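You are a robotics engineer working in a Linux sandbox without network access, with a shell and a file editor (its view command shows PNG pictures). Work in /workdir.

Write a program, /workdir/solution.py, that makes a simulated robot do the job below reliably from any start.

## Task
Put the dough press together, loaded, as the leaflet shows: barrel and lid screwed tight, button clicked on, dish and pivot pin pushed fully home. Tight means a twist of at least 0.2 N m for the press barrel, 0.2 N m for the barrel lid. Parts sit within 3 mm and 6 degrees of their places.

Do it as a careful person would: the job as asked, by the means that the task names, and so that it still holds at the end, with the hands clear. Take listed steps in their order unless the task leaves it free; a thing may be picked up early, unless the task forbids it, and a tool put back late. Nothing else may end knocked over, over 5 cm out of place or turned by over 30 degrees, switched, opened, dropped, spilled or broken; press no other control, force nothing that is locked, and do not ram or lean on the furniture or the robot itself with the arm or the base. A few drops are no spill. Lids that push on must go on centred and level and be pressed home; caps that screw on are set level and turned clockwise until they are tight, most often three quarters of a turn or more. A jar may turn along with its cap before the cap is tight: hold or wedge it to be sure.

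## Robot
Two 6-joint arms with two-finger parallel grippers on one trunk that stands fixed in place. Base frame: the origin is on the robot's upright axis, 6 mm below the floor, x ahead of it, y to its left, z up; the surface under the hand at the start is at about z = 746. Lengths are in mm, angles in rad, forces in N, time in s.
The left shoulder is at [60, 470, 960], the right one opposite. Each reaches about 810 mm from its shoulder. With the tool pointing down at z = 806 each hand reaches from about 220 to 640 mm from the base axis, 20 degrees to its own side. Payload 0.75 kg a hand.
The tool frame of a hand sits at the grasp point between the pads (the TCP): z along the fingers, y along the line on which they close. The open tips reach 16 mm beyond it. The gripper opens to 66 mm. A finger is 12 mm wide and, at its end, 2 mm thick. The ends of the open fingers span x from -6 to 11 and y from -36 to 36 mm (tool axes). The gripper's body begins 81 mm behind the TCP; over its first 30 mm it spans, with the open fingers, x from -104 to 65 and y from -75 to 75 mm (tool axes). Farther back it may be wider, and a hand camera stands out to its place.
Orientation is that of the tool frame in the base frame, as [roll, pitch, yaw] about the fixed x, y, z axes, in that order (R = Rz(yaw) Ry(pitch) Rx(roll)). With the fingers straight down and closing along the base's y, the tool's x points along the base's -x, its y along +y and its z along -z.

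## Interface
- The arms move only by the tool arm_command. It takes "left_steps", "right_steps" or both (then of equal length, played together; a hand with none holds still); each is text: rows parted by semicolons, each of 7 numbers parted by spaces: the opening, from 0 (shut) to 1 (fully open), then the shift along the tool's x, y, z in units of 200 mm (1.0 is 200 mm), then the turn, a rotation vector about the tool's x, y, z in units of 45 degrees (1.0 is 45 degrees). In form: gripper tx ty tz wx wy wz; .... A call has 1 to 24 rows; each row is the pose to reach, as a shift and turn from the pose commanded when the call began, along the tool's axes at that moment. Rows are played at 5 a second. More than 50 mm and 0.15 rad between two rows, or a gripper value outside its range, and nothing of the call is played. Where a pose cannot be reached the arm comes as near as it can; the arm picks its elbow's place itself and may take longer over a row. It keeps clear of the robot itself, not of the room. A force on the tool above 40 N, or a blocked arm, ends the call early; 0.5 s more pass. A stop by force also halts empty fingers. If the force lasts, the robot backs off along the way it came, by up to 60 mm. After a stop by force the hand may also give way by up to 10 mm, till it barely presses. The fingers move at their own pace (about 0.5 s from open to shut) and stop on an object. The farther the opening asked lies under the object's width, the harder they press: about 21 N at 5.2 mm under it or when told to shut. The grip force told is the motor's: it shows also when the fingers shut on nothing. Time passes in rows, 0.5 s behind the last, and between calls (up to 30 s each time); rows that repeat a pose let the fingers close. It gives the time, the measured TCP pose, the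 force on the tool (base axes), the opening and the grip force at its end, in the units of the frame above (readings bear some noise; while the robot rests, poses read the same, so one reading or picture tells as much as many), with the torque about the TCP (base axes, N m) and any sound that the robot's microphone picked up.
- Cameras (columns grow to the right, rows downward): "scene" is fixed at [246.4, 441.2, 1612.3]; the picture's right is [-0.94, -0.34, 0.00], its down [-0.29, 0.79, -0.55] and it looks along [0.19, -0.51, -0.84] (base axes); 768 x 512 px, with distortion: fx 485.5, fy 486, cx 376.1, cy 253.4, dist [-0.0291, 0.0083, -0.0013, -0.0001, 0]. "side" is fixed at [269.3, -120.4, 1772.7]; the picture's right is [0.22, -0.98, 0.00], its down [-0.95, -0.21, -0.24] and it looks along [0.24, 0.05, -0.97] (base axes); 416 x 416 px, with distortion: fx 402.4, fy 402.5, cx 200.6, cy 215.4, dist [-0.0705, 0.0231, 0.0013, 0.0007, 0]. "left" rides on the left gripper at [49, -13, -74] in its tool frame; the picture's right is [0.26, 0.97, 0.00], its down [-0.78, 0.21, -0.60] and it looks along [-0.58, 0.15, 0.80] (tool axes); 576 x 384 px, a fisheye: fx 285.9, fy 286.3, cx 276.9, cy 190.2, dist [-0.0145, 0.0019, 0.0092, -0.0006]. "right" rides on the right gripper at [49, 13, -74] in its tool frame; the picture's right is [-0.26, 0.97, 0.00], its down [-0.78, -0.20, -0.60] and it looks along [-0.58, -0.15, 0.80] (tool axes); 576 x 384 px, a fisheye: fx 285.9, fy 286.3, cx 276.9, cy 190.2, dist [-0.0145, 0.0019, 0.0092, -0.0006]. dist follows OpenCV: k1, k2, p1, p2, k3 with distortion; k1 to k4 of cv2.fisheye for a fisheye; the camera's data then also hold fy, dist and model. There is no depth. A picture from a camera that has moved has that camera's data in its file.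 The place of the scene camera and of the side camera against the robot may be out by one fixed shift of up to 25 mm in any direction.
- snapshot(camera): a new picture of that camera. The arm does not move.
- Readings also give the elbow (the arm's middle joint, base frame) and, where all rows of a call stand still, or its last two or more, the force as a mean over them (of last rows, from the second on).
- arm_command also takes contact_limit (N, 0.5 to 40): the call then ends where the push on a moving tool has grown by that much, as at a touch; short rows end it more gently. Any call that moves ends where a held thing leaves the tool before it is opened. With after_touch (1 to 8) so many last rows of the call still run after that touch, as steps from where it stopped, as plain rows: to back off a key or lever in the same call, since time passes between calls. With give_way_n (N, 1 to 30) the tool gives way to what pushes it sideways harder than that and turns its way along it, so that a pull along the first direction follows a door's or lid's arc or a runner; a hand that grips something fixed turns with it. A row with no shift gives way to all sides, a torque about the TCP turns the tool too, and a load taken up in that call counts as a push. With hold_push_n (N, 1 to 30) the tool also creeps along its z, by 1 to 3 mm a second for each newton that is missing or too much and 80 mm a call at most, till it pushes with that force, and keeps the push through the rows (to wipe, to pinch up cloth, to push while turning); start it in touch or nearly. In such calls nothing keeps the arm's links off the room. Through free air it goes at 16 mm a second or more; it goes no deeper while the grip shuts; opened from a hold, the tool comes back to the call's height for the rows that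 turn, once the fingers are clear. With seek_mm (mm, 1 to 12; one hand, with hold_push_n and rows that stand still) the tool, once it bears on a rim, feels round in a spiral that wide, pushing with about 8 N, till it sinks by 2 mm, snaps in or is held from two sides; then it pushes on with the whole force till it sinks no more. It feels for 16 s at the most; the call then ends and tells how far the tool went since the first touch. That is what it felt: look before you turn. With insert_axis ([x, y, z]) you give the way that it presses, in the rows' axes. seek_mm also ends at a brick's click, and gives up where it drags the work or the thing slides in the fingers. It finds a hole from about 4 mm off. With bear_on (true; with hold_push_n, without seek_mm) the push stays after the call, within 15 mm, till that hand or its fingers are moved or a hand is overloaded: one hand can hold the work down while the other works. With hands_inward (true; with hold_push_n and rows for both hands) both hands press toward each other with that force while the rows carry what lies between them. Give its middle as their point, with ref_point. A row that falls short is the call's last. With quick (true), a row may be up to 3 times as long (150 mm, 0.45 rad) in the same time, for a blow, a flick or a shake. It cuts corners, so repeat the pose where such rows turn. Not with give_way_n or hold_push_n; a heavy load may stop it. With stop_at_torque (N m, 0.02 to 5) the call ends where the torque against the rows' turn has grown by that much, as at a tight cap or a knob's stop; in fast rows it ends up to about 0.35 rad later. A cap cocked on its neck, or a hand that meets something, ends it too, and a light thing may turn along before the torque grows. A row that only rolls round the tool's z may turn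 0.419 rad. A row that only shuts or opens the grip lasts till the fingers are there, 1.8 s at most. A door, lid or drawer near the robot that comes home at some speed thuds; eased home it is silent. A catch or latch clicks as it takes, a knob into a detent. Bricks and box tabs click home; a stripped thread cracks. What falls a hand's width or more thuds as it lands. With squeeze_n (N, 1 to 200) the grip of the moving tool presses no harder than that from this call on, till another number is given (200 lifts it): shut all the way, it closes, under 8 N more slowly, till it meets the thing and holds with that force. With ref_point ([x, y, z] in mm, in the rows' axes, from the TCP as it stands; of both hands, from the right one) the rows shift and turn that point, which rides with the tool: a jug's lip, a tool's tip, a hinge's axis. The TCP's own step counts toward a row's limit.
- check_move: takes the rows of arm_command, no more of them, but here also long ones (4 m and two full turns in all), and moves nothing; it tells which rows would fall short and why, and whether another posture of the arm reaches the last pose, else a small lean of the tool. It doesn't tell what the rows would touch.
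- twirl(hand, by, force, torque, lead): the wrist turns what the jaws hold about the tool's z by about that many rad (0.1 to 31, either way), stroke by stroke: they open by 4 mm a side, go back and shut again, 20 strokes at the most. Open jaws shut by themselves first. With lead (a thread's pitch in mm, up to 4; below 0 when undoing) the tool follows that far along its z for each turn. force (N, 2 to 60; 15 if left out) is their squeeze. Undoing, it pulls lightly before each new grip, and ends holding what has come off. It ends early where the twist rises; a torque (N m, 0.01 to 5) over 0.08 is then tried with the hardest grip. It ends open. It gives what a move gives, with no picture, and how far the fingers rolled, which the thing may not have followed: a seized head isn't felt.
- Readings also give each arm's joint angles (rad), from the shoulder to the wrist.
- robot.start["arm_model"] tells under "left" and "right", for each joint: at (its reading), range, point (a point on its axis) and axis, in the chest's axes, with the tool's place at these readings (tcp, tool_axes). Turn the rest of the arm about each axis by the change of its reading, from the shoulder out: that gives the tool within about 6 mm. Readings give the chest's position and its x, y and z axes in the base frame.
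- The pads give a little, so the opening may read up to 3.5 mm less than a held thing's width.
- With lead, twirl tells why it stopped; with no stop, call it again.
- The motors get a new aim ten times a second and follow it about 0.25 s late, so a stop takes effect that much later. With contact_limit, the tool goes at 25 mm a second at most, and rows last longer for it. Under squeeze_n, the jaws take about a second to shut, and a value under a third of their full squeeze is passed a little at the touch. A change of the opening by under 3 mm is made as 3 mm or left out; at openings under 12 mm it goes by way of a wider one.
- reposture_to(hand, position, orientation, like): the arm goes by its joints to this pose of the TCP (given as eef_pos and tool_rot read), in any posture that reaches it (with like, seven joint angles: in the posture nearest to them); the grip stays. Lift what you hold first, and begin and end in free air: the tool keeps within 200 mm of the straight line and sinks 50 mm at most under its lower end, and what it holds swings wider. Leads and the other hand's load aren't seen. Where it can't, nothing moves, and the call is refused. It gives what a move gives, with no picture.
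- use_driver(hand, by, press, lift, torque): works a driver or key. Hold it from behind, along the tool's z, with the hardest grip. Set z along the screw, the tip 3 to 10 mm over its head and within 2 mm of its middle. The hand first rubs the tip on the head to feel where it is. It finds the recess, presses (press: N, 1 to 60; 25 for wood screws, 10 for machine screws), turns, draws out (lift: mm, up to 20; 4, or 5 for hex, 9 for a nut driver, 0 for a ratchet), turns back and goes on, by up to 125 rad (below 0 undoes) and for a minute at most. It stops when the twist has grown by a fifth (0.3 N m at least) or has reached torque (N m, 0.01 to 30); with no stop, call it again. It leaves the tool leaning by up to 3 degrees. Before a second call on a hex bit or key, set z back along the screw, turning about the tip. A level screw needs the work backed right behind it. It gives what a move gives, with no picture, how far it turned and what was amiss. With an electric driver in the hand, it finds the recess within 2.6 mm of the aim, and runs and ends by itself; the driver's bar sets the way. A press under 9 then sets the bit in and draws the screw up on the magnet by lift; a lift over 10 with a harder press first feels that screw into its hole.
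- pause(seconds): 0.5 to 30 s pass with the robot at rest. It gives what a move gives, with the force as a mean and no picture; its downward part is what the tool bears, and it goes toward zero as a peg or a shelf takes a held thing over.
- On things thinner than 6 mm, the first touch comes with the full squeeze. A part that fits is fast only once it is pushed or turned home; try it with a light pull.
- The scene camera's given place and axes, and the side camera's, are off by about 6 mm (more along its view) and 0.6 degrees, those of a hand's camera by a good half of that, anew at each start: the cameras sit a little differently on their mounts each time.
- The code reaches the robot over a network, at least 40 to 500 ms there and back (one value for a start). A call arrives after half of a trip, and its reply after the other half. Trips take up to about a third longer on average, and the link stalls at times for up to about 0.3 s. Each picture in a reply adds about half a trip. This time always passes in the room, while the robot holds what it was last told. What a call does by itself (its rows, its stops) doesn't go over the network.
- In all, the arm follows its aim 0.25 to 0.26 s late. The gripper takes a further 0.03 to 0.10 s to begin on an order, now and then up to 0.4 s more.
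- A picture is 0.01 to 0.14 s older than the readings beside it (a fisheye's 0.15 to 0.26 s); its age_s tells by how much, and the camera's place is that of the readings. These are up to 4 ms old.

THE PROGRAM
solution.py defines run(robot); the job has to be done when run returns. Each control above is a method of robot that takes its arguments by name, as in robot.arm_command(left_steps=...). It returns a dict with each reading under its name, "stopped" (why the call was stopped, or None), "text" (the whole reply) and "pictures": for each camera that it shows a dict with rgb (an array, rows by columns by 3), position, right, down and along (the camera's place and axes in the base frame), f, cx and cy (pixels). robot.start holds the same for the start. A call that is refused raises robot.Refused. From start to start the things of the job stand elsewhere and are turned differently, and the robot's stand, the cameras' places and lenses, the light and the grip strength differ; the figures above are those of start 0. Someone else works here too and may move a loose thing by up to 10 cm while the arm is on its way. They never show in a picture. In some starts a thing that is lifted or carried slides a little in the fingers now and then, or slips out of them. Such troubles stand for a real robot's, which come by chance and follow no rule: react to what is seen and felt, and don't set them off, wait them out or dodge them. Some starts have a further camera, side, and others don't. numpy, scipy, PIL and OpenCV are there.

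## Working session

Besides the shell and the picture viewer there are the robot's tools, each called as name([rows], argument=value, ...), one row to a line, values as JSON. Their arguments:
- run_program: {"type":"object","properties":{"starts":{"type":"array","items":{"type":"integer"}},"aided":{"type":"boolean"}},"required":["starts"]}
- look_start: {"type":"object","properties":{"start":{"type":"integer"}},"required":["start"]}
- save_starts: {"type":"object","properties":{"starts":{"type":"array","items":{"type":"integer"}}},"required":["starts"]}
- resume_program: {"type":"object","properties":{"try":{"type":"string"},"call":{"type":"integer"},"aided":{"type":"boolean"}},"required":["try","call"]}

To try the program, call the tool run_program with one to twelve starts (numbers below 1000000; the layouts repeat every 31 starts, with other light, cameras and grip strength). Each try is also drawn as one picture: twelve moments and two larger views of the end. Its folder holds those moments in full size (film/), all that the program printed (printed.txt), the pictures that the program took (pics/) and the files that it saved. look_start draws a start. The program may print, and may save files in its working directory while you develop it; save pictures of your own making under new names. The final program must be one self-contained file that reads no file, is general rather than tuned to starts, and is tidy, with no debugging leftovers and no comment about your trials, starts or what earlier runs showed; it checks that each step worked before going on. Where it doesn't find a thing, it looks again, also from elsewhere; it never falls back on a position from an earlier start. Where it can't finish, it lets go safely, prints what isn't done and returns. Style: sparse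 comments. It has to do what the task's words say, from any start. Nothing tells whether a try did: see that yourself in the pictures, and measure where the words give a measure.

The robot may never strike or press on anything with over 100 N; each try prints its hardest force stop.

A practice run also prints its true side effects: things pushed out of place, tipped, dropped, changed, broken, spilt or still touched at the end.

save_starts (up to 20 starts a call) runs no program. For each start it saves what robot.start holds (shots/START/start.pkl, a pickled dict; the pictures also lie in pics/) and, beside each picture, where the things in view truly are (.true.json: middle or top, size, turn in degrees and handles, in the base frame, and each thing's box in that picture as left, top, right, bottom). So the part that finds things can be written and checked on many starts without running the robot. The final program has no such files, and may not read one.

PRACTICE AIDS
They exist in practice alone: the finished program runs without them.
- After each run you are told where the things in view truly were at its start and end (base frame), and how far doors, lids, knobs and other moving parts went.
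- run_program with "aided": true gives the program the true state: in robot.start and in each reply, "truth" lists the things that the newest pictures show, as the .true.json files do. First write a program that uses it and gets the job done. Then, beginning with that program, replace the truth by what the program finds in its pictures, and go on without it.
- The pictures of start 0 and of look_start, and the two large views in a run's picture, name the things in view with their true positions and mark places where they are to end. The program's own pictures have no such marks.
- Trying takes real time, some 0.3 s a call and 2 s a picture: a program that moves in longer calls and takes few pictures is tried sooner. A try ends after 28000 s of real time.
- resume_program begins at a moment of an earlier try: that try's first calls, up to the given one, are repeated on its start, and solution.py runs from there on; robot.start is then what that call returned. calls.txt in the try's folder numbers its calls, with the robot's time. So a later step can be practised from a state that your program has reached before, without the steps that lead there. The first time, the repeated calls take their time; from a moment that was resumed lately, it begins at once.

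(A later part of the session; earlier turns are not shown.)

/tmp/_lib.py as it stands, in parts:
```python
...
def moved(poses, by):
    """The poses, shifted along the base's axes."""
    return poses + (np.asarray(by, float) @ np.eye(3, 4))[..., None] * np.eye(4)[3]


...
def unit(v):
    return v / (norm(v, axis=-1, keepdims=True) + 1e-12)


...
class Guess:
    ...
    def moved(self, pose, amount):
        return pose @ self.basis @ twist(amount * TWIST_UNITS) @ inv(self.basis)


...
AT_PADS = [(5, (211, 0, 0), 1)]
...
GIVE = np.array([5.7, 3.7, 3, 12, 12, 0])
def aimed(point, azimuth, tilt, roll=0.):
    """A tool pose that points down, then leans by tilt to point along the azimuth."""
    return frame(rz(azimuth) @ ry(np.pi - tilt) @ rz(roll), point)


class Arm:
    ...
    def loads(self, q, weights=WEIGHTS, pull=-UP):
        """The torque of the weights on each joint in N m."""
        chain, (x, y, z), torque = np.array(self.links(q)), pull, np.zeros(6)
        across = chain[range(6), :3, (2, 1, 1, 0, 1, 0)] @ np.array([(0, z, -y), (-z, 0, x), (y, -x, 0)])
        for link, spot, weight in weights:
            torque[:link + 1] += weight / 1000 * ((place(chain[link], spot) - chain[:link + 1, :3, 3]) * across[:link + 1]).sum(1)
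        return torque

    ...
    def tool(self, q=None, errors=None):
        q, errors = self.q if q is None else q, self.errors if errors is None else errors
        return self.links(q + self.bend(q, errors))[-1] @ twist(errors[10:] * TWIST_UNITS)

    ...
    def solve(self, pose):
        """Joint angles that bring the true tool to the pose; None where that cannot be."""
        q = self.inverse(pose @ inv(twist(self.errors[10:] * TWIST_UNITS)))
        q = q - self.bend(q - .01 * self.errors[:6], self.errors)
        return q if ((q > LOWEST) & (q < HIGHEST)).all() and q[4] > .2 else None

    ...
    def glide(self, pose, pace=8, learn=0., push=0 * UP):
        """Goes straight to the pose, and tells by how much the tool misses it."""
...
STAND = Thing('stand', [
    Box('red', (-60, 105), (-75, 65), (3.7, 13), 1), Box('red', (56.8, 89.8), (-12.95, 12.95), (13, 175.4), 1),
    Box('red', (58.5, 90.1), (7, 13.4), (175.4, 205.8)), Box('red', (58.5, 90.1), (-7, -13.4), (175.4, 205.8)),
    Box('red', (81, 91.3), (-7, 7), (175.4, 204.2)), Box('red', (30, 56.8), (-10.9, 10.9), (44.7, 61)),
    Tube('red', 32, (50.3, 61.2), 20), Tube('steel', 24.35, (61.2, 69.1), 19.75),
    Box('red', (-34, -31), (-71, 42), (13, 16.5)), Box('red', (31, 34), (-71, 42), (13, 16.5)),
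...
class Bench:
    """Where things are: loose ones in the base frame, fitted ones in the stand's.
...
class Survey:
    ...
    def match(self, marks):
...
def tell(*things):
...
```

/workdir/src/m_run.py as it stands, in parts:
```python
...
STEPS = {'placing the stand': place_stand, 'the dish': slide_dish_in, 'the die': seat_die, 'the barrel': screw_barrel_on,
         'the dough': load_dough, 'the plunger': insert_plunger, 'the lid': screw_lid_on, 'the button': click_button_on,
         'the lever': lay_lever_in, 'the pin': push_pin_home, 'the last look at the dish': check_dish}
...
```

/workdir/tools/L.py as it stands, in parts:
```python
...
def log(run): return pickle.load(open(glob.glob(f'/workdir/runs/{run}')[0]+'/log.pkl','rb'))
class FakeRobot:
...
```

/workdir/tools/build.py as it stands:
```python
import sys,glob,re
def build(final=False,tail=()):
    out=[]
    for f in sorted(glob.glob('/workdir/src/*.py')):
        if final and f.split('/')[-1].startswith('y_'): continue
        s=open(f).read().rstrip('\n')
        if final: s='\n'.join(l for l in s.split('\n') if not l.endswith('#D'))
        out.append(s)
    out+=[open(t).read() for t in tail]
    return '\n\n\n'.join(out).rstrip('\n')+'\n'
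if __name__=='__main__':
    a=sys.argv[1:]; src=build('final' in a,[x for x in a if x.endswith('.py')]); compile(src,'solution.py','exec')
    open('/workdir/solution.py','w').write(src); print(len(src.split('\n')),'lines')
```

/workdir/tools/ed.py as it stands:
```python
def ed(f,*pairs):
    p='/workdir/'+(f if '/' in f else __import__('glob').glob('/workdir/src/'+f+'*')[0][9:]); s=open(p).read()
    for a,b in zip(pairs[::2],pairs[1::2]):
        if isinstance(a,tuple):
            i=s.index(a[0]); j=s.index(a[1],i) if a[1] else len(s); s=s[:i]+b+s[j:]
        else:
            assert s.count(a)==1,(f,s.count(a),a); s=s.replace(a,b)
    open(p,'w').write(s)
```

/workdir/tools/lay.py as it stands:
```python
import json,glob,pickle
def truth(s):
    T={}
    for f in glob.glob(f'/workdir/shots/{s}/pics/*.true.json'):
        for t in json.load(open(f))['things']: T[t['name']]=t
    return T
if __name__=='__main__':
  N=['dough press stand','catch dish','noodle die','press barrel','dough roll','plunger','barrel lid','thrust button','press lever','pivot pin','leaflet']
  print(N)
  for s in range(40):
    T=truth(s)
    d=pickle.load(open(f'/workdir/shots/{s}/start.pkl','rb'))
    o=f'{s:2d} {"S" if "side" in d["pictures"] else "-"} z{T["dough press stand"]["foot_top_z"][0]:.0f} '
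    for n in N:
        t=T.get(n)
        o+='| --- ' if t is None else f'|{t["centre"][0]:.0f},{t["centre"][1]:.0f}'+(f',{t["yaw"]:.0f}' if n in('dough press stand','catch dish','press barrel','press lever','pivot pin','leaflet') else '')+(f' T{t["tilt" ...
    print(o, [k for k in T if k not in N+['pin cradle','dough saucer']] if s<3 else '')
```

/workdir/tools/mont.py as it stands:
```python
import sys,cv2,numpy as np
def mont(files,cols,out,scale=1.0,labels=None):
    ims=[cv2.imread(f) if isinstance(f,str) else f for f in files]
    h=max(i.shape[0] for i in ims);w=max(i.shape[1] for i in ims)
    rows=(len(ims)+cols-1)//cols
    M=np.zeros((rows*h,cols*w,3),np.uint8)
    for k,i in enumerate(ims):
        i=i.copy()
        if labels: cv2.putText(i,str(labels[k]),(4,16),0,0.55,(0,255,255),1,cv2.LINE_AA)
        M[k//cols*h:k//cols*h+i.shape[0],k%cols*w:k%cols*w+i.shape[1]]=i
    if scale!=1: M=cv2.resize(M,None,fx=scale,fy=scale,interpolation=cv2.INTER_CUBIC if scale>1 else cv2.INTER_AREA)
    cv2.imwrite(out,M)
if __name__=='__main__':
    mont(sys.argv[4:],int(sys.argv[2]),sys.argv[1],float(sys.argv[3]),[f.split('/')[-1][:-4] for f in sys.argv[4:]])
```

```bash
cd /workdir && grep -n "PLAN\|hand \|pushed\|TRUE stand\|STOP\|ASIDE\|=====" runs/067_start121/out.txt | cut -c1-170 | head -70; awk '($1>=143 && $1<=151) || ($1>=189 && $1<=198)' runs/067_start121/out.txt | grep "glide\|travel" | cut -c1-170;  cat src/h_bench.py | sed -n 1,75p
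```

```text
3:2 ===== placing the stand
207:52 PLAN 7.63 104 ('shove', 408, 218, -67, 'lever', 'dish') ('tow', 408, 173, -64, 'lever') ('tow', 408, 128, -59, 'lever', 'plunger')
208:52 ASIDE lever left -> [595.   180.   752.85] cost 0.57
223:66 ASIDE dish left -> [295.   420.   741.85] cost 0.17
237:80 hand left [-0.14 -0.2  -0.97]
242:84 TRUE stand [294.2  270.93 742.  ] -13.00 tilt 0
244:85 pushed [-6.4  -1.75  1.5 ] [ 3.84  1.05 -0.9 ]
245:85 TRUE stand [307.57 266.39 742.  ] -20.00 tilt 0
247:86 pushed [-4.76 -1.56  1.21] [ 6.7   1.99 -1.63]
248:86 TRUE stand [333.29 260.87 742.  ] -31.00 tilt 0
250:87 pushed [2.74 2.47 2.2 ] [ 5.06  0.5  -2.95]
251:87 TRUE stand [359.63 254.45 742.  ] -45.00 tilt 0
252:88 STOP stopped in row 3 (left hand): the force on the tool passed its limit at 40 N (the readings are from after the stop); the commanded pose is now the measured on
354:132 PLAN 3.89 32 ('tow', 338, 219, -36) ('shove', 418, 129, -91)
355:132 hand left [-0.08 -0.4  -0.91]
360:136 TRUE stand [364.31 251.87 742.  ] -47.00 tilt 0
362:137 pushed [5.38 4.83 1.95] [-3.23 -2.9  -1.17]
363:137 TRUE stand [361.97 250.66 742.  ] -46.00 tilt 0
365:138 pushed [4.77 1.2  4.37] [-6.09 -3.62 -3.79]
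366:138 TRUE stand [349.62 238.77 742.  ] -42.00 tilt 0
368:139 pushed [ 4.01 -0.03  3.  ] [-8.5  -3.61 -5.59]
369:139 TRUE stand [336.66 226.05 742.  ] -39.00 tilt 0
373:142 TRUE stand [335.66 226.05 742.  ] -39.00 tilt 0
377:144 PLAN 1.95 3 ('shove', 417, 131, -93)
378:144 hand left [-0.03 -0.24 -0.97]
383:148 TRUE stand [335.66 226.05 742.  ] -39.00 tilt 0
384:149 STOP stopped in row 8 (left hand): the force on the tool passed its limit at 40 N (the readings are from after the stop); the commanded pose is now the measured o
472:191 PLAN 1.99 2 ('shove', 419, 117, -98)
473:191 hand left [ 0.01 -0.03 -1.  ]
478:195 TRUE stand [345.95 217.   742.  ] -43.00 tilt 0
479:196 STOP stopped in row 8 (left hand): the force on the tool passed its limit at 40 N (the readings are from after the stop); the commanded pose is now the measured o
566:236 PLAN 4.32 11 ('shove', 390, 183, -65) ('tow', 410, 105, -62, 'plunger')
567:236 hand left [ 0.02 -0.03 -1.  ]
572:240 TRUE stand [353.31 209.87 742.  ] -47.00 tilt 0
574:241 pushed [-3.85  4.45  0.6 ] [ 2.31 -2.67 -0.36]
575:241 TRUE stand [360.73 203.63 742.  ] -51.00 tilt 0
577:242 pushed [1.83 3.12 1.21] [ 1.21 -4.54 -1.09]
578:242 TRUE stand [375.08 188.99 742.  ] -60.00 tilt 0
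580:243 pushed [1.91 2.2  1.94] [ 0.07 -5.86 -2.25]
581:243 TRUE stand [382.02 180.51 742.  ] -65.00 tilt 0
585:246 TRUE stand [382.02 180.51 742.  ] -65.00 tilt 0
589:248 PLAN 2.37 2 ('tow', 410, 105, -63, 'plunger')
590:248 ASIDE plunger left -> [250.   120.   741.37] cost 0.00
604:262 hand left [-0.26 -0.31 -0.91]
609:266 TRUE stand [382.02 180.51 742.  ] -65.00 tilt 0
611:267 pushed [-1.67  3.8   4.04] [ 1.   -2.28 -2.42]
612:267 TRUE stand [386.42 174.59 742.  ] -66.00 tilt 0
614:268 pushed [3.75 5.37 5.17] [-1.25 -5.5  -5.53]
615:268 TRUE stand [397.42 153.59 742.  ] -66.00 tilt 0
617:269 pushed [5.79 2.84 4.93] [-4.73 -7.2  -8.48]
618:269 TRUE stand [405.02 128.51 742.  ] -65.00 tilt 0
620:270 pushed [3.5  1.1  4.21] [ -6.83  -7.86 -11.01]
621:270 TRUE stand [408.02 110.51 742.  ] -65.00 tilt 0
625:273 TRUE stand [408.02 110.51 742.  ] -65.00 tilt 0
629:276 PLAN 0.00 1
650:290 ===== the dish
691:323 TRUE stand [408.02 110.51 742.  ] -65.00 tilt 0
693:324 ===== the die
725:346 TRUE stand [408.02 110.51 742.  ] -65.00 tilt 0
727:347 ===== the barrel
765:371 TRUE stand [408.02 111.51 742.  ] -65.00 tilt 0
775:379 TRUE stand [408.02 111.51 742.  ] -65.00 tilt 0
783:386 TRUE stand [408.02 111.51 742.  ] -65.00 tilt 0
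790:392 TRUE stand [408.02 111.51 742.  ] -65.00 tilt 0
797:398 TRUE stand [408.02 111.51 742.  ] -65.00 tilt 0
803:403 TRUE stand [408.02 111.51 742.  ] -65.00 tilt 0
810:409 TRUE stand [408.02 111.51 742.  ] -65.00 tilt 0
816:414 TRUE stand [408.02 111.51 742.  ] -65.00 tilt 0
822:419 TRUE stand [408.02 111.51 742.  ] -65.00 tilt 0
828:424 TRUE stand [408.02 111.51 742.  ] -65.00 tilt 0
143 travel left [199.87 207.09 923.58] q [-1.54 -0.15  2.4   0.92  0.98 -1.95] vias 0 miss [-0.04  0.44 -0.02] w 66.00 
145 travel left [311.47 312.06 811.07] q [-0.42  0.15  2.37 -0.38  0.62  1.66] vias 1 miss [-0.36  0.03  1.37] w 33.00 
147 glide left [311.13 313.33 791.74] miss [ 0.69 -0.24  1.33] [-0.3  -0.18  0.  ] F [ 1.7 -0.1  4.4] [ 0.02  0.19 -0.12] w 0.00 
148 glide left [311.13 313.33 766.74] miss [-0.9   0.5   0.54] [ 0.11 -0.09  0.22] F [ 1.9 -0.5  3.6] [-0.02  0.22 -0.07] w 0.00 
151 glide left [335.83 305.59 766.84] miss [ 2.41 -2.92  3.86] [-0.14 -0.77 -0.1 ] F [ 6.2 -2.8 -4.4] [-0.01  0.24 -0.03] w 0.00 
190 travel left [553.07 109.64 840.12] q [-0.65  1.09  0.5   0.05  1.48 -0.01] vias 0 miss [ 0.16 -1.51 -1.34] w 66.00 
192 travel left [331.07 304.2  810.54] q [-0.55  0.21  2.24  0.    0.68  0.03] vias 2 miss [1.51 1.11 0.84] w 33.00 
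194 glide left [330.63 304.59 790.65] miss [-0.6   0.79  0.74] [ 0.17 -0.22  0.03] F [ 1.3 -0.2  3.3] [ 0.16  0.2  -0.01] w 0.00 
195 glide left [330.63 304.59 765.65] miss [-0.06  1.52 -1.35] [0.05 0.23 0.3 ] F [-1.7  1.4  3. ] [ 0.13  0.2  -0.05] w 0.00 
198 glide left [352.09 300.56 765.01] miss [ 0.97 -2.85  4.47] [-0.43 -0.83 -0.5 ] F [ 5.4 -4.6 -4.8] [0.12 0.22 0.02] w 0.00 
# ---------------------------------------------------------------- the workplace and moving about in it

TABLE = 746.
PLATFORM = Box('none', (-300, 179), (-700, 700), (0, 838))


def easing(q, towards):
    """Two short steps that start or end a swing gently."""
    step = (towards - q) * min(.4, .1 / (abs(towards - q) * [2, 2, 2, 1, 1, .5] + 1e-6).max())
    return [q + step / 3, q + step]


class Bench:
    """Where things are: loose ones in the base frame, fitted ones in the stand's.

    The whim shifts viewpoints and parking spots, so that a new attempt differs from the last.
    """

    def __init__(self, robot):
        self.robot, self.loose, self.fitted, self.ground, self.wrong_ends = robot, {}, {}, None, []
        self.arms = self.left, self.right = [Arm(robot, side) for side in ('left', 'right')]
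        self.left.partner, self.right.partner = self.right, self.left
        self.calibration = Calibration(self.arms, shift(2000, 0, TABLE))
        self.whims, self.whim = itertools.cycle([(0, 0), (-30, -30), (20, 50), (-50, 70), (40, -60)]), (0, 0)

    @property
    def stand(self):
        return self.calibration.stand()

    @property
    def table(self):
        return self.calibration.state[34]

    @property
    def press(self):
        """The stand's shape with the large parts that are fitted to it."""
        return STAND.shape + [solid for thing in (BARREL, LID) if thing in self.fitted for solid in placed(thing.shape, self.fitted[thing])]

    def poses(self, without=()):
        stand = self.stand
        poses = {STAND: stand, **self.loose, **{thing: stand @ pose for thing, pose in self.fitted.items()}}
        return {thing: pose for thing, pose in poses.items() if thing not in without}

    def supposing(self, stand, without=()):
        """A copy for planning, with the stand elsewhere."""
        other = copy.copy(self)
        other.calibration, other.loose = Calibration(self.arms, stand), self.poses([STAND, *self.fitted, *without])
        return other

    def clearance(self, arm, q, opening, poses, touched=(), floor=None, tips=True):
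        """The least gap between the arm and the things; the fingers may come close to the touched ones."""
        if q is None:
            return -np.inf
        tool, chain = arm.tool(q), arm.links(q)
        fingers, palm = place(tool, finger_points(opening, tips)), place(tool, PALM_POINTS)
        as_read = place(chain[-1], np.r_[finger_points(opening), PALM_POINTS])
        forearm = np.linspace(chain[2][:3, 3], chain[3][:3, 3], 10)
        gaps = [palm[:, 2].min() - self.table - 12, PLATFORM.gap(as_read).min() - 1, norm((as_read - arm.shoulder)[:, :2], axis=1).min() - 55]
        if floor is not None:
            if arm.held:
                fingers = np.r_[fingers, place(tool @ arm.hold, arm.held.points)]
                gaps.append(PLATFORM.gap(fingers).min())
            gaps.append(fingers[:, 2].min() - self.table - floor)
        for thing, pose in poses.items():
            gaps.append(thing.gap(pose, palm if thing in touched else np.r_[palm, fingers], 30))
            if thing.radius > 90:
                gaps.append(thing.gap(pose, forearm, 70) - 35)
        return min(gaps)

    def route(self, arm, goal, margin):
        """Joint vectors to pass on the way to the goal, as low as keeps clear of everything; None if there is no way."""
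        poses = {**self.poses(), HAND: arm.partner.tool()}

        def room(q):
            return self.clearance(arm, q, max(arm.width, arm.opening), poses, floor=15)
```

```bash
cd /workdir && cat > /tmp/a.py <<'E'
import sys; sys.path.insert(0,'/workdir/tools')
from L import *
Lg=log('067_start121')
for i,l in enumerate(Lg):
    if l[0]=='move' and l[5]['stopped'] and 'force' in l[5]['stopped']:
        r=l[5]; print(r['text'][:900]); print(l[2],'\n',l[3][[0,-1]],len(l[3]),'\n',l[4])
E
python3 /tmp/a.py | grep -v "^right\|^chest"; SC=1.2 COLS=2 python3 tools/show.py 067_start121:82,146,193,238
```

```text
t: 199.8
left_eef_pos: [354.6, 335.3, 768.2]
left_tool_rot: [-2.953, 0.149, 1.672]
left_contact_force: [1.8, -0.8, -0.1]
left_moment: [0.02, 0.14, 0.01]
left_gripper_width: 0.0
left_finger_force: 0.1
left_joint angles: [0.3, 0.417, 0.0, 2.128, 0.312, 0.74, -1.429]
left_elbow: [228.2, 418.0, 1210.1]
left joints allow a turn about the tool's z of: [1.571, -4.363]
stops so far: 1, the hardest at 40 N
stopped in row 3 (left hand): the force on the tool passed its limit at 40 N (the readings are 
[-0.3   0.41  2.15 -0.31  0.73  1.44] 
 [[-0.31  0.43  2.11 -0.31  0.73  1.42]
 [-0.31  0.47  2.02 -0.3   0.77  1.39]] 6 
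 [-0.3   0.42  2.13 -0.31  0.74  1.43]
t: 322.4
left_eef_pos: [330.0, 301.7, 765.9]
left_tool_rot: [-3.099, 0.223, 1.36]
left_contact_force: [-0.4, 0.6, 0.5]
left_moment: [-0.04, 0.12, 0.03]
left_gripper_width: 0.0
left_finger_force: 0.1
left_joint angles: [0.415, 0.363, 0.0, 2.248, 0.431, 0.569, -1.74]
left_elbow: [208.2, 403.9, 1219.0]
left joints allow a turn about the tool's z of: [1.222, -4.712]
stops so far: 2, the hardest at 40 N
stopped in row 8 (left hand): the force on the tool passed its limit at 40 N (the reading
[-0.42  0.29  2.39 -0.51  0.47  1.81] 
 [[-0.42  0.31  2.35 -0.5   0.48  1.8 ]
 [-0.42  0.38  2.21 -0.43  0.55  1.73]] 8 
 [-0.42  0.36  2.25 -0.43  0.57  1.74]
t: 409.8
left_eef_pos: [350.3, 298.0, 764.7]
left_tool_rot: [-3.141, -0.021, 2.548]
left_contact_force: [2.5, -1.0, -1.8]
left_moment: [-0.07, -0.21, 0.01]
left_gripper_width: 0.0
left_finger_force: 0.0
left_joint angles: [0.536, 0.403, 0.0, 2.14, -0.003, 0.62, -0.054]
left_elbow: [208.1, 381.9, 1212.1]
left joints allow a turn about the tool's z of: [2.967, -3.142]
stops so far: 3, the hardest at 40 N
stopped in row 8 (left hand): the force on the tool passed its limit at 40 N (the re
[-0.55  0.35  2.26 -0.01  0.53  0.05] 
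 [[-0.55  0.36  2.23 -0.01  0.54  0.05]
 [-0.54  0.43  2.09 -0.    0.62  0.05]] 8 
 [-0.54  0.4   2.14  0.    0.62  0.05]
```

View /workdir/v/m.png

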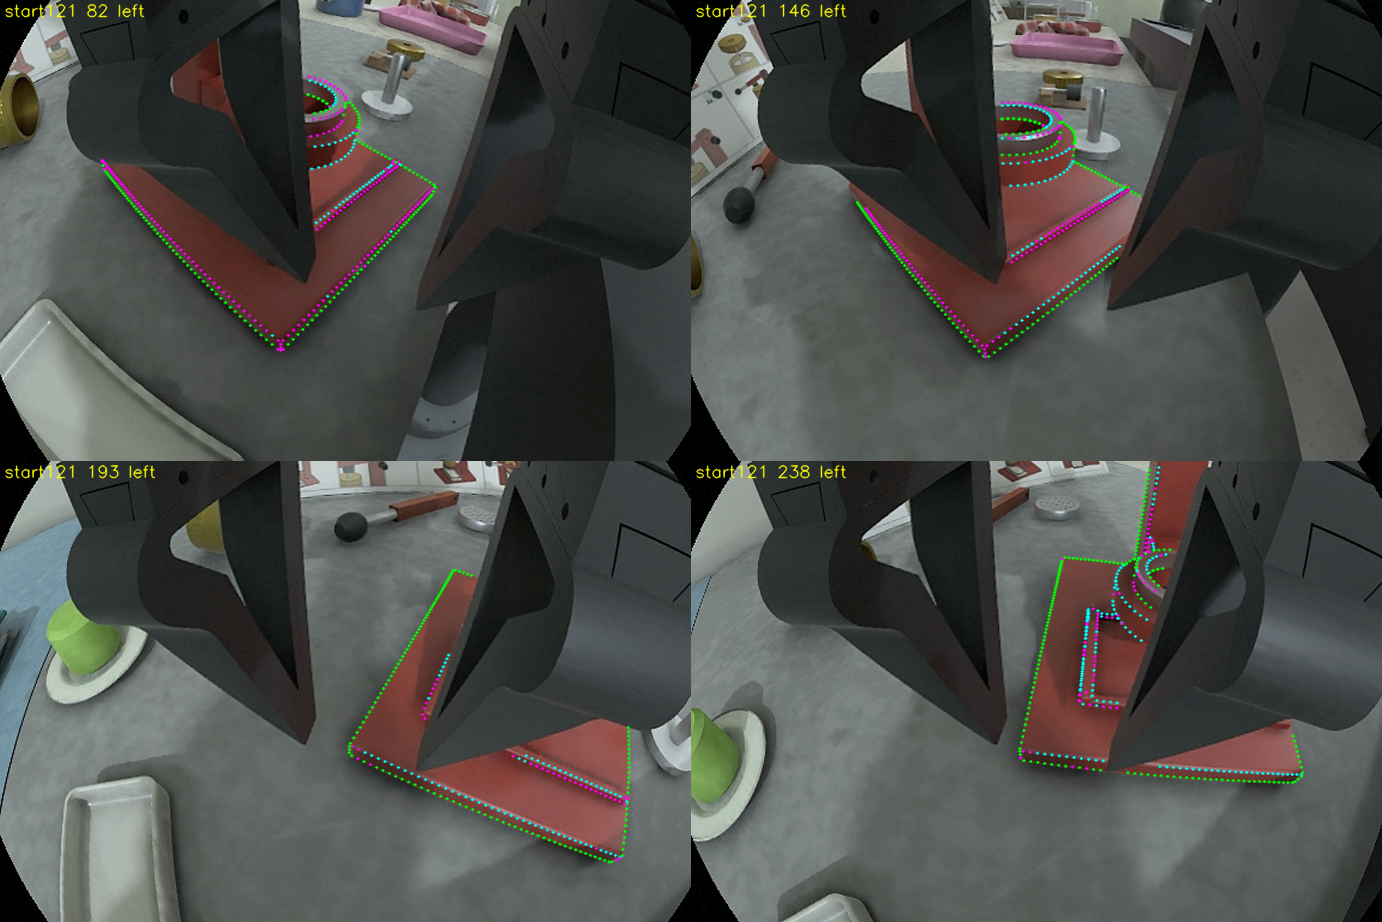

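```bash
cd /workdir && cat > dev/shoves.py <<'E'
import glob,re,sys,numpy as np
np.set_printoptions(precision=2,suppress=True,linewidth=170)
V=lambda s:np.array(s.split(),float)
R=[]
for f in sorted(glob.glob('runs/0[4-9]*/out.txt')):
    if int(f[5:8])<43: continue
    cur=None
    for l in open(f):
        m=re.match(r'(\d+) hand (\w+) \[(.*?)\]',l)
        if m: cur=dict(run=f[5:-8],call=m[1],side=m[2],z=V(m[3]),g=[],stop=0); R.append(cur); continue
        if cur is None: continue
        m=re.match(r'\d+ glide \w+ \[(.*?)\] miss \[(.*?)\] \[.*?\] F \[(.*?)\]',l)
        if m: last=[V(m[i]) for i in (1,2,3)]; cur.setdefault('first',last[0])
        if ' pushed ' in l: cur['g'].append(last)
        if 'STOP' in l: cur['stop']=1; cur['low']=last[0][2]<785
        if 'EXPECTED' in l or 'STOP' in l: cur=None
T=[]
for r in R:
    if r['stop']: print('STOP',r['run'],r['call'],r['z'],r['low'])
    if not r['g'] or r['g'][0][0][2]>785: continue
    p=r['first']
    for t,miss,F in r['g']:
        way=(t-p)*[1,1,0]; way/=np.linalg.norm(way); p=t
        rad=(t-[60,470 if r['side']=='left' else -470,0])*[1,1,0]; d=np.linalg.norm(rad)
        T.append((r['z']@way,rad@way/d,d,-F@way,F[2],np.linalg.norm(F),miss[2]))
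        if np.linalg.norm(F)>27: print(r['run'],r['call'],np.array(T[-1]))
T=np.array(T); print(len(T),np.percentile(T[:,5],[10,50,90,99]))
for name,c,edges in (('lean',0,[-1,-.05,.05,.15,.3,1]),('radial',1,[-1,-.7,-.3,.3,.7,1.01]),('reach',2,[0,330,400,470,540,900])):
    for a,b in zip(edges,edges[1:]):
        k=(T[:,c]>=a)&(T[:,c]<b)
        if k.any(): print(name,a,b,k.sum(),T[k,3:].mean(0),np.percentile(T[k,5],90).round(1))
E
python3 dev/shoves.py
```

```text
STOP 043_start12 97 [ 0.01 -0.41 -0.91] True
STOP 052_start28 80 [-0.14 -0.2  -0.97] True
STOP 056_start67 119 [ 0.   -0.41 -0.91] True
STOP 056_start71 73 [ 0.4  -0.06 -0.91] True
STOP 067_start121 80 [-0.14 -0.2  -0.97] True
STOP 067_start121 144 [-0.03 -0.24 -0.97] True
STOP 067_start121 191 [ 0.01 -0.03 -1.  ] True
606 [ 9.78 14.03 18.46 22.9 ]
lean -1 -0.05 43 [16.01  2.86 18.53  6.12] 22.5
lean -0.05 0.05 53 [13.62  3.74 15.72  9.46] 20.6
lean 0.05 0.15 78 [10.81  0.83 13.56  5.07] 18.0
lean 0.15 0.3 216 [ 9.78  0.6  12.99 -0.48] 17.3
lean 0.3 1 216 [11.63  2.93 14.08 -1.99] 17.4
radial -1 -0.7 35 [16.71 -2.11 17.23  8.7 ] 19.4
radial -0.7 -0.3 98 [11.49 -1.07 13.34  7.2 ] 16.9
radial -0.3 0.3 138 [ 7.05 -1.65 10.52  1.05] 13.6
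radial 0.3 0.7 134 [10.13  4.14 14.34 -1.07] 17.1
radial 0.7 1.01 201 [14.11  4.98 16.17 -1.92] 20.5
reach 0 330 10 [13.72 12.34 19.05  1.37] 26.5
reach 330 400 24 [10.78  4.75 14.5  -0.33] 23.5
reach 400 470 111 [ 9.03  1.02 11.89 -0.65] 16.0
reach 470 540 179 [10.93  2.12 13.46  1.45] 17.1
reach 540 900 282 [12.49  1.48 15.12  1.54] 18.7
```

```bash
cd /workdir && cat dev/plan_all.py; grep -A3 "STOP" runs/056_start67/out.txt runs/056_start71/out.txt | grep -v torque | grep STOP | cut -c1-250; grep -h "PLAN" runs/052_start28/out.txt runs/055_start59/out.txt runs/060_start90/out.txt
```

```text
import sys; sys.path.insert(0,'/workdir/dev')
from fake import *
import io,traceback
from multiprocessing import Pool
def brief(text):
    out=[]
    for l in text.split('\n'):
        w=l.split()
        if 'ASIDE' in l: out.append('~'+w[2][:3])
        if 'DRAW' in l: out.append('<'+w[2][:3])
        if 'FETCH' in l: out.append('%s(%s%.0f %.1f)'%(w[2][:3],w[3][0],float(w[5]),float(w[9])))
        if 'PLAN' in l: out.append('T' if "('tow'" in w[4:5][0:1]+[''] or (w[4:] and 'tow' in w[4]) else 'S' if w[4:] else '.')
    return ' '.join(out)
def one(n):
    o=io.StringIO(); b=fake(n,o); t=time.time(); t1=t
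    try:
        for a in b.arms: a.restart(a.solve(aimed((340,-440*a.sign,1060),0,0)))
        for s in list(STEPS.values())[:1 if os.environ.get('S') else None]:
            s(b)
            if s is place_stand:
                t1=time.time()
                if n>92:
                    g=np.random.default_rng(n); b.calibration.state[32:]+=g.normal(size=4)*[7,7,0,5]
        r='ok'
    except Trouble as e: r=str(e)+' @'+where(e)
    if os.environ.get('V'): print('\n'.join(l for l in o.getvalue().split('\n') if any(k in l for k in ('PLAN','ASIDE','DRAW','FETCH','hand'))))
    print(n,r,'%.0f+%.0fs sim %.0f'%(t1-t,time.time()-t1,CLOCK[0]),np.r_[b.stand[:2,3],deg(heading(b.stand))].round().astype(int),brief(o.getvalue()),flush=True)
    return None if r=='ok' else top(b,f'{n} {r}')
A=[int(a) for a in sys.argv[1:]] or range(31)
if len(A)==1: I=[one(A[0])]
else:
    with Pool(2) as p: I=p.map(one,A,1)
I=[i for i in I if i is not None]
if I: mont(I[:9],3,'/workdir/v/m.png')
runs/056_start67/out.txt:124 STOP stopped in row 8 (left hand): the force on the tool passed its limit at 40 N (the readings are from after the stop); the commanded pose is now the measured one
runs/056_start71/out.txt:80 STOP stopped in row 8 (left hand): the force on the tool passed its limit at 40 N (the readings are from after the stop); the commanded pose is now the measured one
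52 PLAN 7.63 114 ('shove', 409, 218, -67, 'lever', 'dish') ('tow', 409, 173, -64, 'lever') ('tow', 409, 128, -59, 'lever', 'plunger')
131 PLAN 4.92 26 ('shove', 428, 248, -76, 'barrel') ('tow', 410, 105, -62, 'plunger')
158 PLAN 4.29 15 ('tow', 440, 105, -70) ('tow', 410, 105, -63, 'plunger')
173 PLAN 3.13 5 ('tow', 410, 105, -66, 'plunger')
198 PLAN 0.00 1
52 PLAN 7.63 118 ('shove', 408, 217, -67, 'lever', 'dish') ('tow', 408, 172, -64, 'lever') ('tow', 408, 127, -59, 'lever', 'plunger')
95 PLAN 3.89 33 ('tow', 440, 45, -61) ('shove', 438, 81, -79)
111 PLAN 2.91 2 ('tow', 410, 105, -63, 'plunger')
137 PLAN 4.72 28 ('shove', 455, 113, -79) ('tow', 410, 113, -68)
149 PLAN 1.93 2 ('tow', 413, 113, -67)
162 PLAN 0.00 1
52 PLAN 7.62 116 ('shove', 408, 218, -67, 'lever', 'dish') ('tow', 408, 173, -64, 'lever') ('tow', 408, 128, -59, 'lever', 'plunger')
95 PLAN 4.28 34 ('tow', 440, 45, -57) ('shove', 435, 81, -75)
111 PLAN 1.93 3 ('shove', 439, 83, -79)
124 PLAN 4.78 11 ('shove', 444, 48, -62) ('tow', 410, 105, -60, 'plunger')
137 PLAN 2.92 2 ('tow', 410, 105, -61, 'plunger')
163 PLAN 3.97 20 ('shove', 453, 118, -75) ('tow', 410, 105, -64)
175 PLAN 1.93 2 ('tow', 410, 105, -63)
188 PLAN 0.00 1
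```

```bash
cd /workdir && awk '$1>=119 && $1<=126' runs/056_start67/out.txt | cut -c1-150; echo; awk '$1>=73 && $1<=82' runs/056_start71/out.txt | cut -c1-150; echo; awk '$1>=84 && $1<=92' runs/055_start59/out.txt | grep glide| cut -c1-150;  awk '$1>=84 && $1<=92' runs/060_start90/out.txt | grep glide| cut -c1-150; awk '$1>=84 && $1<=92' runs/052_start28/out.txt | grep "glide\|STOP"| cut -c1-150
```

```text
119 glide left [298.04 128.6  837.1 ] miss [-0.96 -0.51  1.06] [-0.2  -0.01  0.29] F [ 0.   0.8 -3.9] [-0.14 -0.14 -0.02] w 29.60 
119 hand left [ 0.   -0.41 -0.91]
120 travel left [352.44 173.09 811.97] q [-0.64  0.37  2.05 -0.64  0.6   2.14] vias 1 miss [ 0.94 -0.29 -0.01] w 32.80 
121   fit ['stand'] score 0.75 n 207 moved [0.95 0.51 1.57] [-0.09 -0.37  0.11]
122 glide left [353.12 173.56 793.18] miss [ 0.24  0.12 -0.41] [ 0.14 -0.02  0.04] F [0.  0.3 2.1] [-0.01  0.14 -0.13] w 0.00 
123 glide left [353.12 173.56 768.18] miss [0.53 0.41 0.4 ] [0.13 0.03 0.04] F [ 1.6 -1.3  2.8] [ 0.07  0.17 -0.14] w 0.00 
123 TRUE stand [375.42  51.01 744.  ] 60.00 tilt 0
124 STOP stopped in row 8 (left hand): the force on the tool passed its limit at 40 N (the readings are from after the stop); the commanded pose is no
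126 glide left [374.86 168.52 769.15] miss [ 2.2  -3.59  8.45] [-0.8  -0.57  0.13] F [ 5.3 -5.  -4.2] [ 0.03  0.16 -0.1 ] w 0.00 

73   fit ['stand'] score 0.83 n 634 moved [ 7.66 -5.65  0.75] [  0.22   0.08 -19.13]
73   calibration 2.26 [-0.86  0.19  0.15 -4.42  4.02  2.97  0.01  0.03  0.39  0.33  0.41  0.05  0.4   0.09  0.04  0.02] [ 417.64   39.23  746.69 -306.
73 PLAN 5.35 3 ('shove', 459, -23, -121) ('tow', 370, 15, -96)
73 hand left [ 0.4  -0.06 -0.91]
74 travel right [ 380.   -440.    976.69] q [ 0.11 -0.19  2.07  0.02  1.04  0.08] vias 0 miss [-1.27 -0.05 -0.04] w 65.50 
75 travel left [318.41 128.71 815.34] q [-1.07  0.38  2.    0.67  0.61 -2.19] vias 0 miss [-0.32  0.37  1.25] w 33.00 
76   fit ['stand'] score 0.69 n 151 moved [-2.26  1.13  1.2 ] [ 0.01  0.07 -0.01]
77 glide left [316.17 129.85 796.67] miss [-0.39 -0.86  0.  ] [ 0.09  0.05 -0.12] F [ 1.4 -1.7  2.4] [0.14 0.03 0.07] w 0.00 
78 glide left [316.17 129.85 771.67] miss [ 0.67  0.56 -0.47] [ 0.28  0.01 -0.09] F [ 0.6 -1.   4.2] [ 0.15 -0.01  0.1 ] w 0.00 
78 TRUE stand [415.85  47.98 748.  ] -175.00 tilt 0
79 glide left [309.88  90.07 771.67] miss [5.82 6.14 3.17] [ 0.84 -0.26  1.01] F [-3.7 14.7 10.6] [ 0.17 -0.08  0.04] w 0.00 
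79 pushed [5.82 6.14 3.17] [-3.49 -3.68 -1.9 ]
79 TRUE stand [423.03  36.98 748.  ] -170.00 tilt 0
80 STOP stopped in row 8 (left hand): the force on the tool passed its limit at 40 N (the readings are from after the stop); the commanded pose is now
82 glide left [311.45  72.42 774.89] miss [ 3.92 -1.69 10.97] [-0.65 -0.89 -0.22] F [ 2.7 -7.2 -3.9] [0.01 0.03 0.05] w 0.00 

84 glide left [237.03 332.98 766.59] miss [1.42 0.11 0.44] [-0.   -0.1   0.24] F [1.9 0.3 4.7] [ 0.02  0.22 -0.06] w 0.00 
85 glide left [278.8  336.38 766.87] miss [-3.41 -1.24  0.9 ] [-0.08  0.4  -0.43] F [-11.8   3.3  10. ] [-0.08 -0.2   0.04] w 0.00 
86 glide left [319.16 339.19 766.6 ] miss [-2.66 -0.5   1.35] [-0.23  0.26 -0.54] F [-11.2   2.2   8.2] [-0.01 -0.17  0.  ] w 0.00 
87 glide left [357.53 333.77 766.37] miss [-4.14  0.69  1.73] [-0.18  0.64 -0.41] F [-13.8   6.1  11.8] [-0.04 -0.19  0.03] w 0.00 
88 glide left [386.02 324.33 766.14] miss [-1.35  2.22  2.73] [ 0.11  0.39 -0.34] F [-13.9   9.4  15.2] [-0.05 -0.21  0.02] w 0.00 
89 glide left [410.69 310.58 765.56] miss [-0.53  5.95  3.36] [ 0.33  0.71 -0.3 ] F [-11.3  10.9  13.6] [ 0.09  0.19 -0.16] w 0.00 
90 glide left [433.56 291.74 765.05] miss [1.89 8.78 3.35] [0.44 0.02 0.02] F [-8.  10.7 13.2] [ 0.09  0.18 -0.11] w 0.00 
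92 glide left [432.06 302.91 768.5 ] miss [ 1.21 -0.98  0.9 ] [-0.06 -0.31 -0.12] F [ 7.9 -3.2 -4. ] [ 0.09  0.19 -0.1 ] w 0.00 
84 glide left [237.55 330.53 765.13] miss [ 0.54 -0.48  0.05] [-0.02 -0.08 -0.15] F [ 2.3 -2.   4.6] [ 0.03  0.19 -0.08] w 0.00 
85 glide left [279.34 333.73 765.37] miss [-3.99 -0.32  0.04] [ 0.03  0.8  -0.75] F [-11.7   2.8   9. ] [-0.08 -0.22  0.08] w 0.00 
86 glide left [320.06 335.81 765.56] miss [-6.36 -0.79  0.33] [ 0.13  1.08 -0.75] F [-13.2   3.6  10.3] [-0.05 -0.23 -0.01] w 0.00 
87 glide left [360.41 330.7  765.56] miss [-4.98  0.19  0.84] [-0.05  0.81 -0.78] F [-15.5   7.   13.5] [ 0.02 -0.24  0.02] w 0.00 
88 glide left [387.95 321.45 765.29] miss [-3.51  2.07  2.14] [-0.17  0.66 -0.84] F [-14.9   7.1  13.3] [ 0.   -0.22 -0.02] w 0.00 
89 glide left [412.99 307.5  764.44] miss [-1.36  6.07  2.78] [ 0.37  0.76 -0.53] F [-13.2  10.2  17.1] [ 0.08  0.25 -0.16] w 0.00 
90 glide left [435.15 288.35 763.74] miss [ 1.62 10.43  3.61] [ 0.53  0.42 -0.22] F [-8.6 11.2 13.6] [ 0.06  0.16 -0.09] w 0.00 
92 glide left [433.58 301.06 767.64] miss [ 0.97 -1.22 -0.22] [ 0.14 -0.09  0.09] F [ 8.3 -2.5 -4.1] [ 0.05  0.12 -0.02] w 0.00 
84 glide left [237.77 331.9  765.2 ] miss [ 0.82 -0.15  0.54] [-0.1  -0.31 -0.3 ] F [ 1.3 -1.   3.3] [ 0.03  0.22 -0.08] w 0.00 
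85 glide left [279.55 335.15 765.38] miss [-3.14 -0.17  0.32] [-0.13  0.49 -0.9 ] F [-11.3   5.1  11.8] [-0.04 -0.18  0.03] w 0.00 
86 glide left [319.75 337.19 765.35] miss [-8.42 -0.9   1.62] [-0.2   1.17 -1.09] F [-17.5   4.1  19.8] [-0.03 -0.02 -0.07] w 0.00 
87 glide left [361.66 332.26 764.6 ] miss [-5.7   0.18  2.6 ] [-0.17  0.76 -0.84] F [-16.5   5.6  16.8] [-0.08 -0.24  0.01] w 0.00 
88 glide left [389.03 323.03 763.72] miss [-3.75  1.89  3.99] [-0.17  0.57 -0.66] F [-15.9   8.1  17.4] [-0.05 -0.18 -0.04] w 0.00 
89 STOP stopped in row 6 (left hand): the force on the tool passed its limit at 40 N (the readings are from after the stop); the commanded pose is now
91 glide left [398.29 321.43 768.27] miss [ 3.35 -0.7   5.6 ] [-0.46 -1.18 -0.22] F [ 6.4 -2.1 -3.6] [-0.01  0.27  0.03] w 0.00 
92 glide left [398.29 321.43 813.27] miss [ 2.11 -1.02  5.78] [-0.62 -1.   -0.04] F [-0.1  0.8 -4.9] [-0.07 -0.21  0.06] w 0.00 
92 TROUBLE Stopped('the left arm stopped: stopped in row 6 (left hand): the force on the tool passed its limit at 40 N (the readings are from after th
```

```bash
cd /workdir && cat > /tmp/a.py <<'E'
import sys; sys.path.insert(0,'/workdir/tools')
from L import *
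b=Bench(FakeRobot(0)); a=b.left
for r in (230,280,330,400,470,540):
  for tilt in (0,14,24):
    t=aimed((60+r,470,766),0,rad(tilt)); q=a.solve(t)
    if q is None: continue
    C=np.array([(a.tool(q+GIVE*a.loads(q,AT_PADS,e)/1000)-t)[:3,3] for e in np.eye(3)])
    print(r,tilt,'mm/N xx %.2f zx %.2f zz %.2f yy %.2f'%(C[0,0],C[0,2],C[2,2],C[1,1]),'Fz/Fx stuck %.2f'%(C[0,2]/C[2,2]))
E
python3 /tmp/a.py
```

```text
230 0 mm/N xx 1.35 zx 0.34 zz 0.24 yy 0.37 Fz/Fx stuck 1.47
280 0 mm/N xx 1.32 zx 0.41 zz 0.35 yy 0.56 Fz/Fx stuck 1.19
330 0 mm/N xx 1.28 zx 0.48 zz 0.48 yy 0.77 Fz/Fx stuck 0.99
330 14 mm/N xx 1.28 zx 0.63 zz 0.54 yy 0.65 Fz/Fx stuck 1.17
400 0 mm/N xx 1.21 zx 0.57 zz 0.71 yy 1.13 Fz/Fx stuck 0.80
400 14 mm/N xx 1.22 zx 0.72 zz 0.77 yy 0.98 Fz/Fx stuck 0.93
470 0 mm/N xx 1.12 zx 0.64 zz 0.98 yy 1.57 Fz/Fx stuck 0.65
470 14 mm/N xx 1.14 zx 0.80 zz 1.05 yy 1.39 Fz/Fx stuck 0.76
470 24 mm/N xx 1.11 zx 0.89 zz 1.12 yy 1.30 Fz/Fx stuck 0.79
540 0 mm/N xx 1.00 zx 0.69 zz 1.30 yy 2.07 Fz/Fx stuck 0.53
540 14 mm/N xx 1.05 zx 0.86 zz 1.37 yy 1.88 Fz/Fx stuck 0.63
540 24 mm/N xx 1.03 zx 0.96 zz 1.45 yy 1.76 Fz/Fx stuck 0.66
```

```bash
cd /workdir && python3 - <<'E'
import sys; sys.path.insert(0,'tools')
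from ed import ed
ed('l_', '''    arm.glide(tools[0], 6)
    tell(STAND)  #D
    try:
        for part in np.array_split(tools[1:], 1 + len(tools) // 4):
            miss = arm.glide(moved(part[-1], lead), 6) + lead
''', '''    arm.glide(tools[0], 6)
    arm.glide(tools[1], 6)
    tell(STAND)  #D
    try:
        for i in np.linspace(1, len(tools) - 1, 2 + len(tools) // 4).round().astype(int)[1:]:
            miss = arm.glide(moved(tools[i], lead), 6, push=6 * unit((tools[i] - tools[i - 1])[:3, 3])) + lead
''')
E
cat > dev/t_stand.py <<'E'
for _k in list(STEPS)[1:]: del STEPS[_k]
E
python3 tools/build.py dev/t_run.py dev/t_stand.py && S=1 python3 dev/plan_all.py 28
```

```text
2400 lines
28 ok 28+0s sim 197 [403 128 -60] S ~dis ~lev T T ~plu .
```

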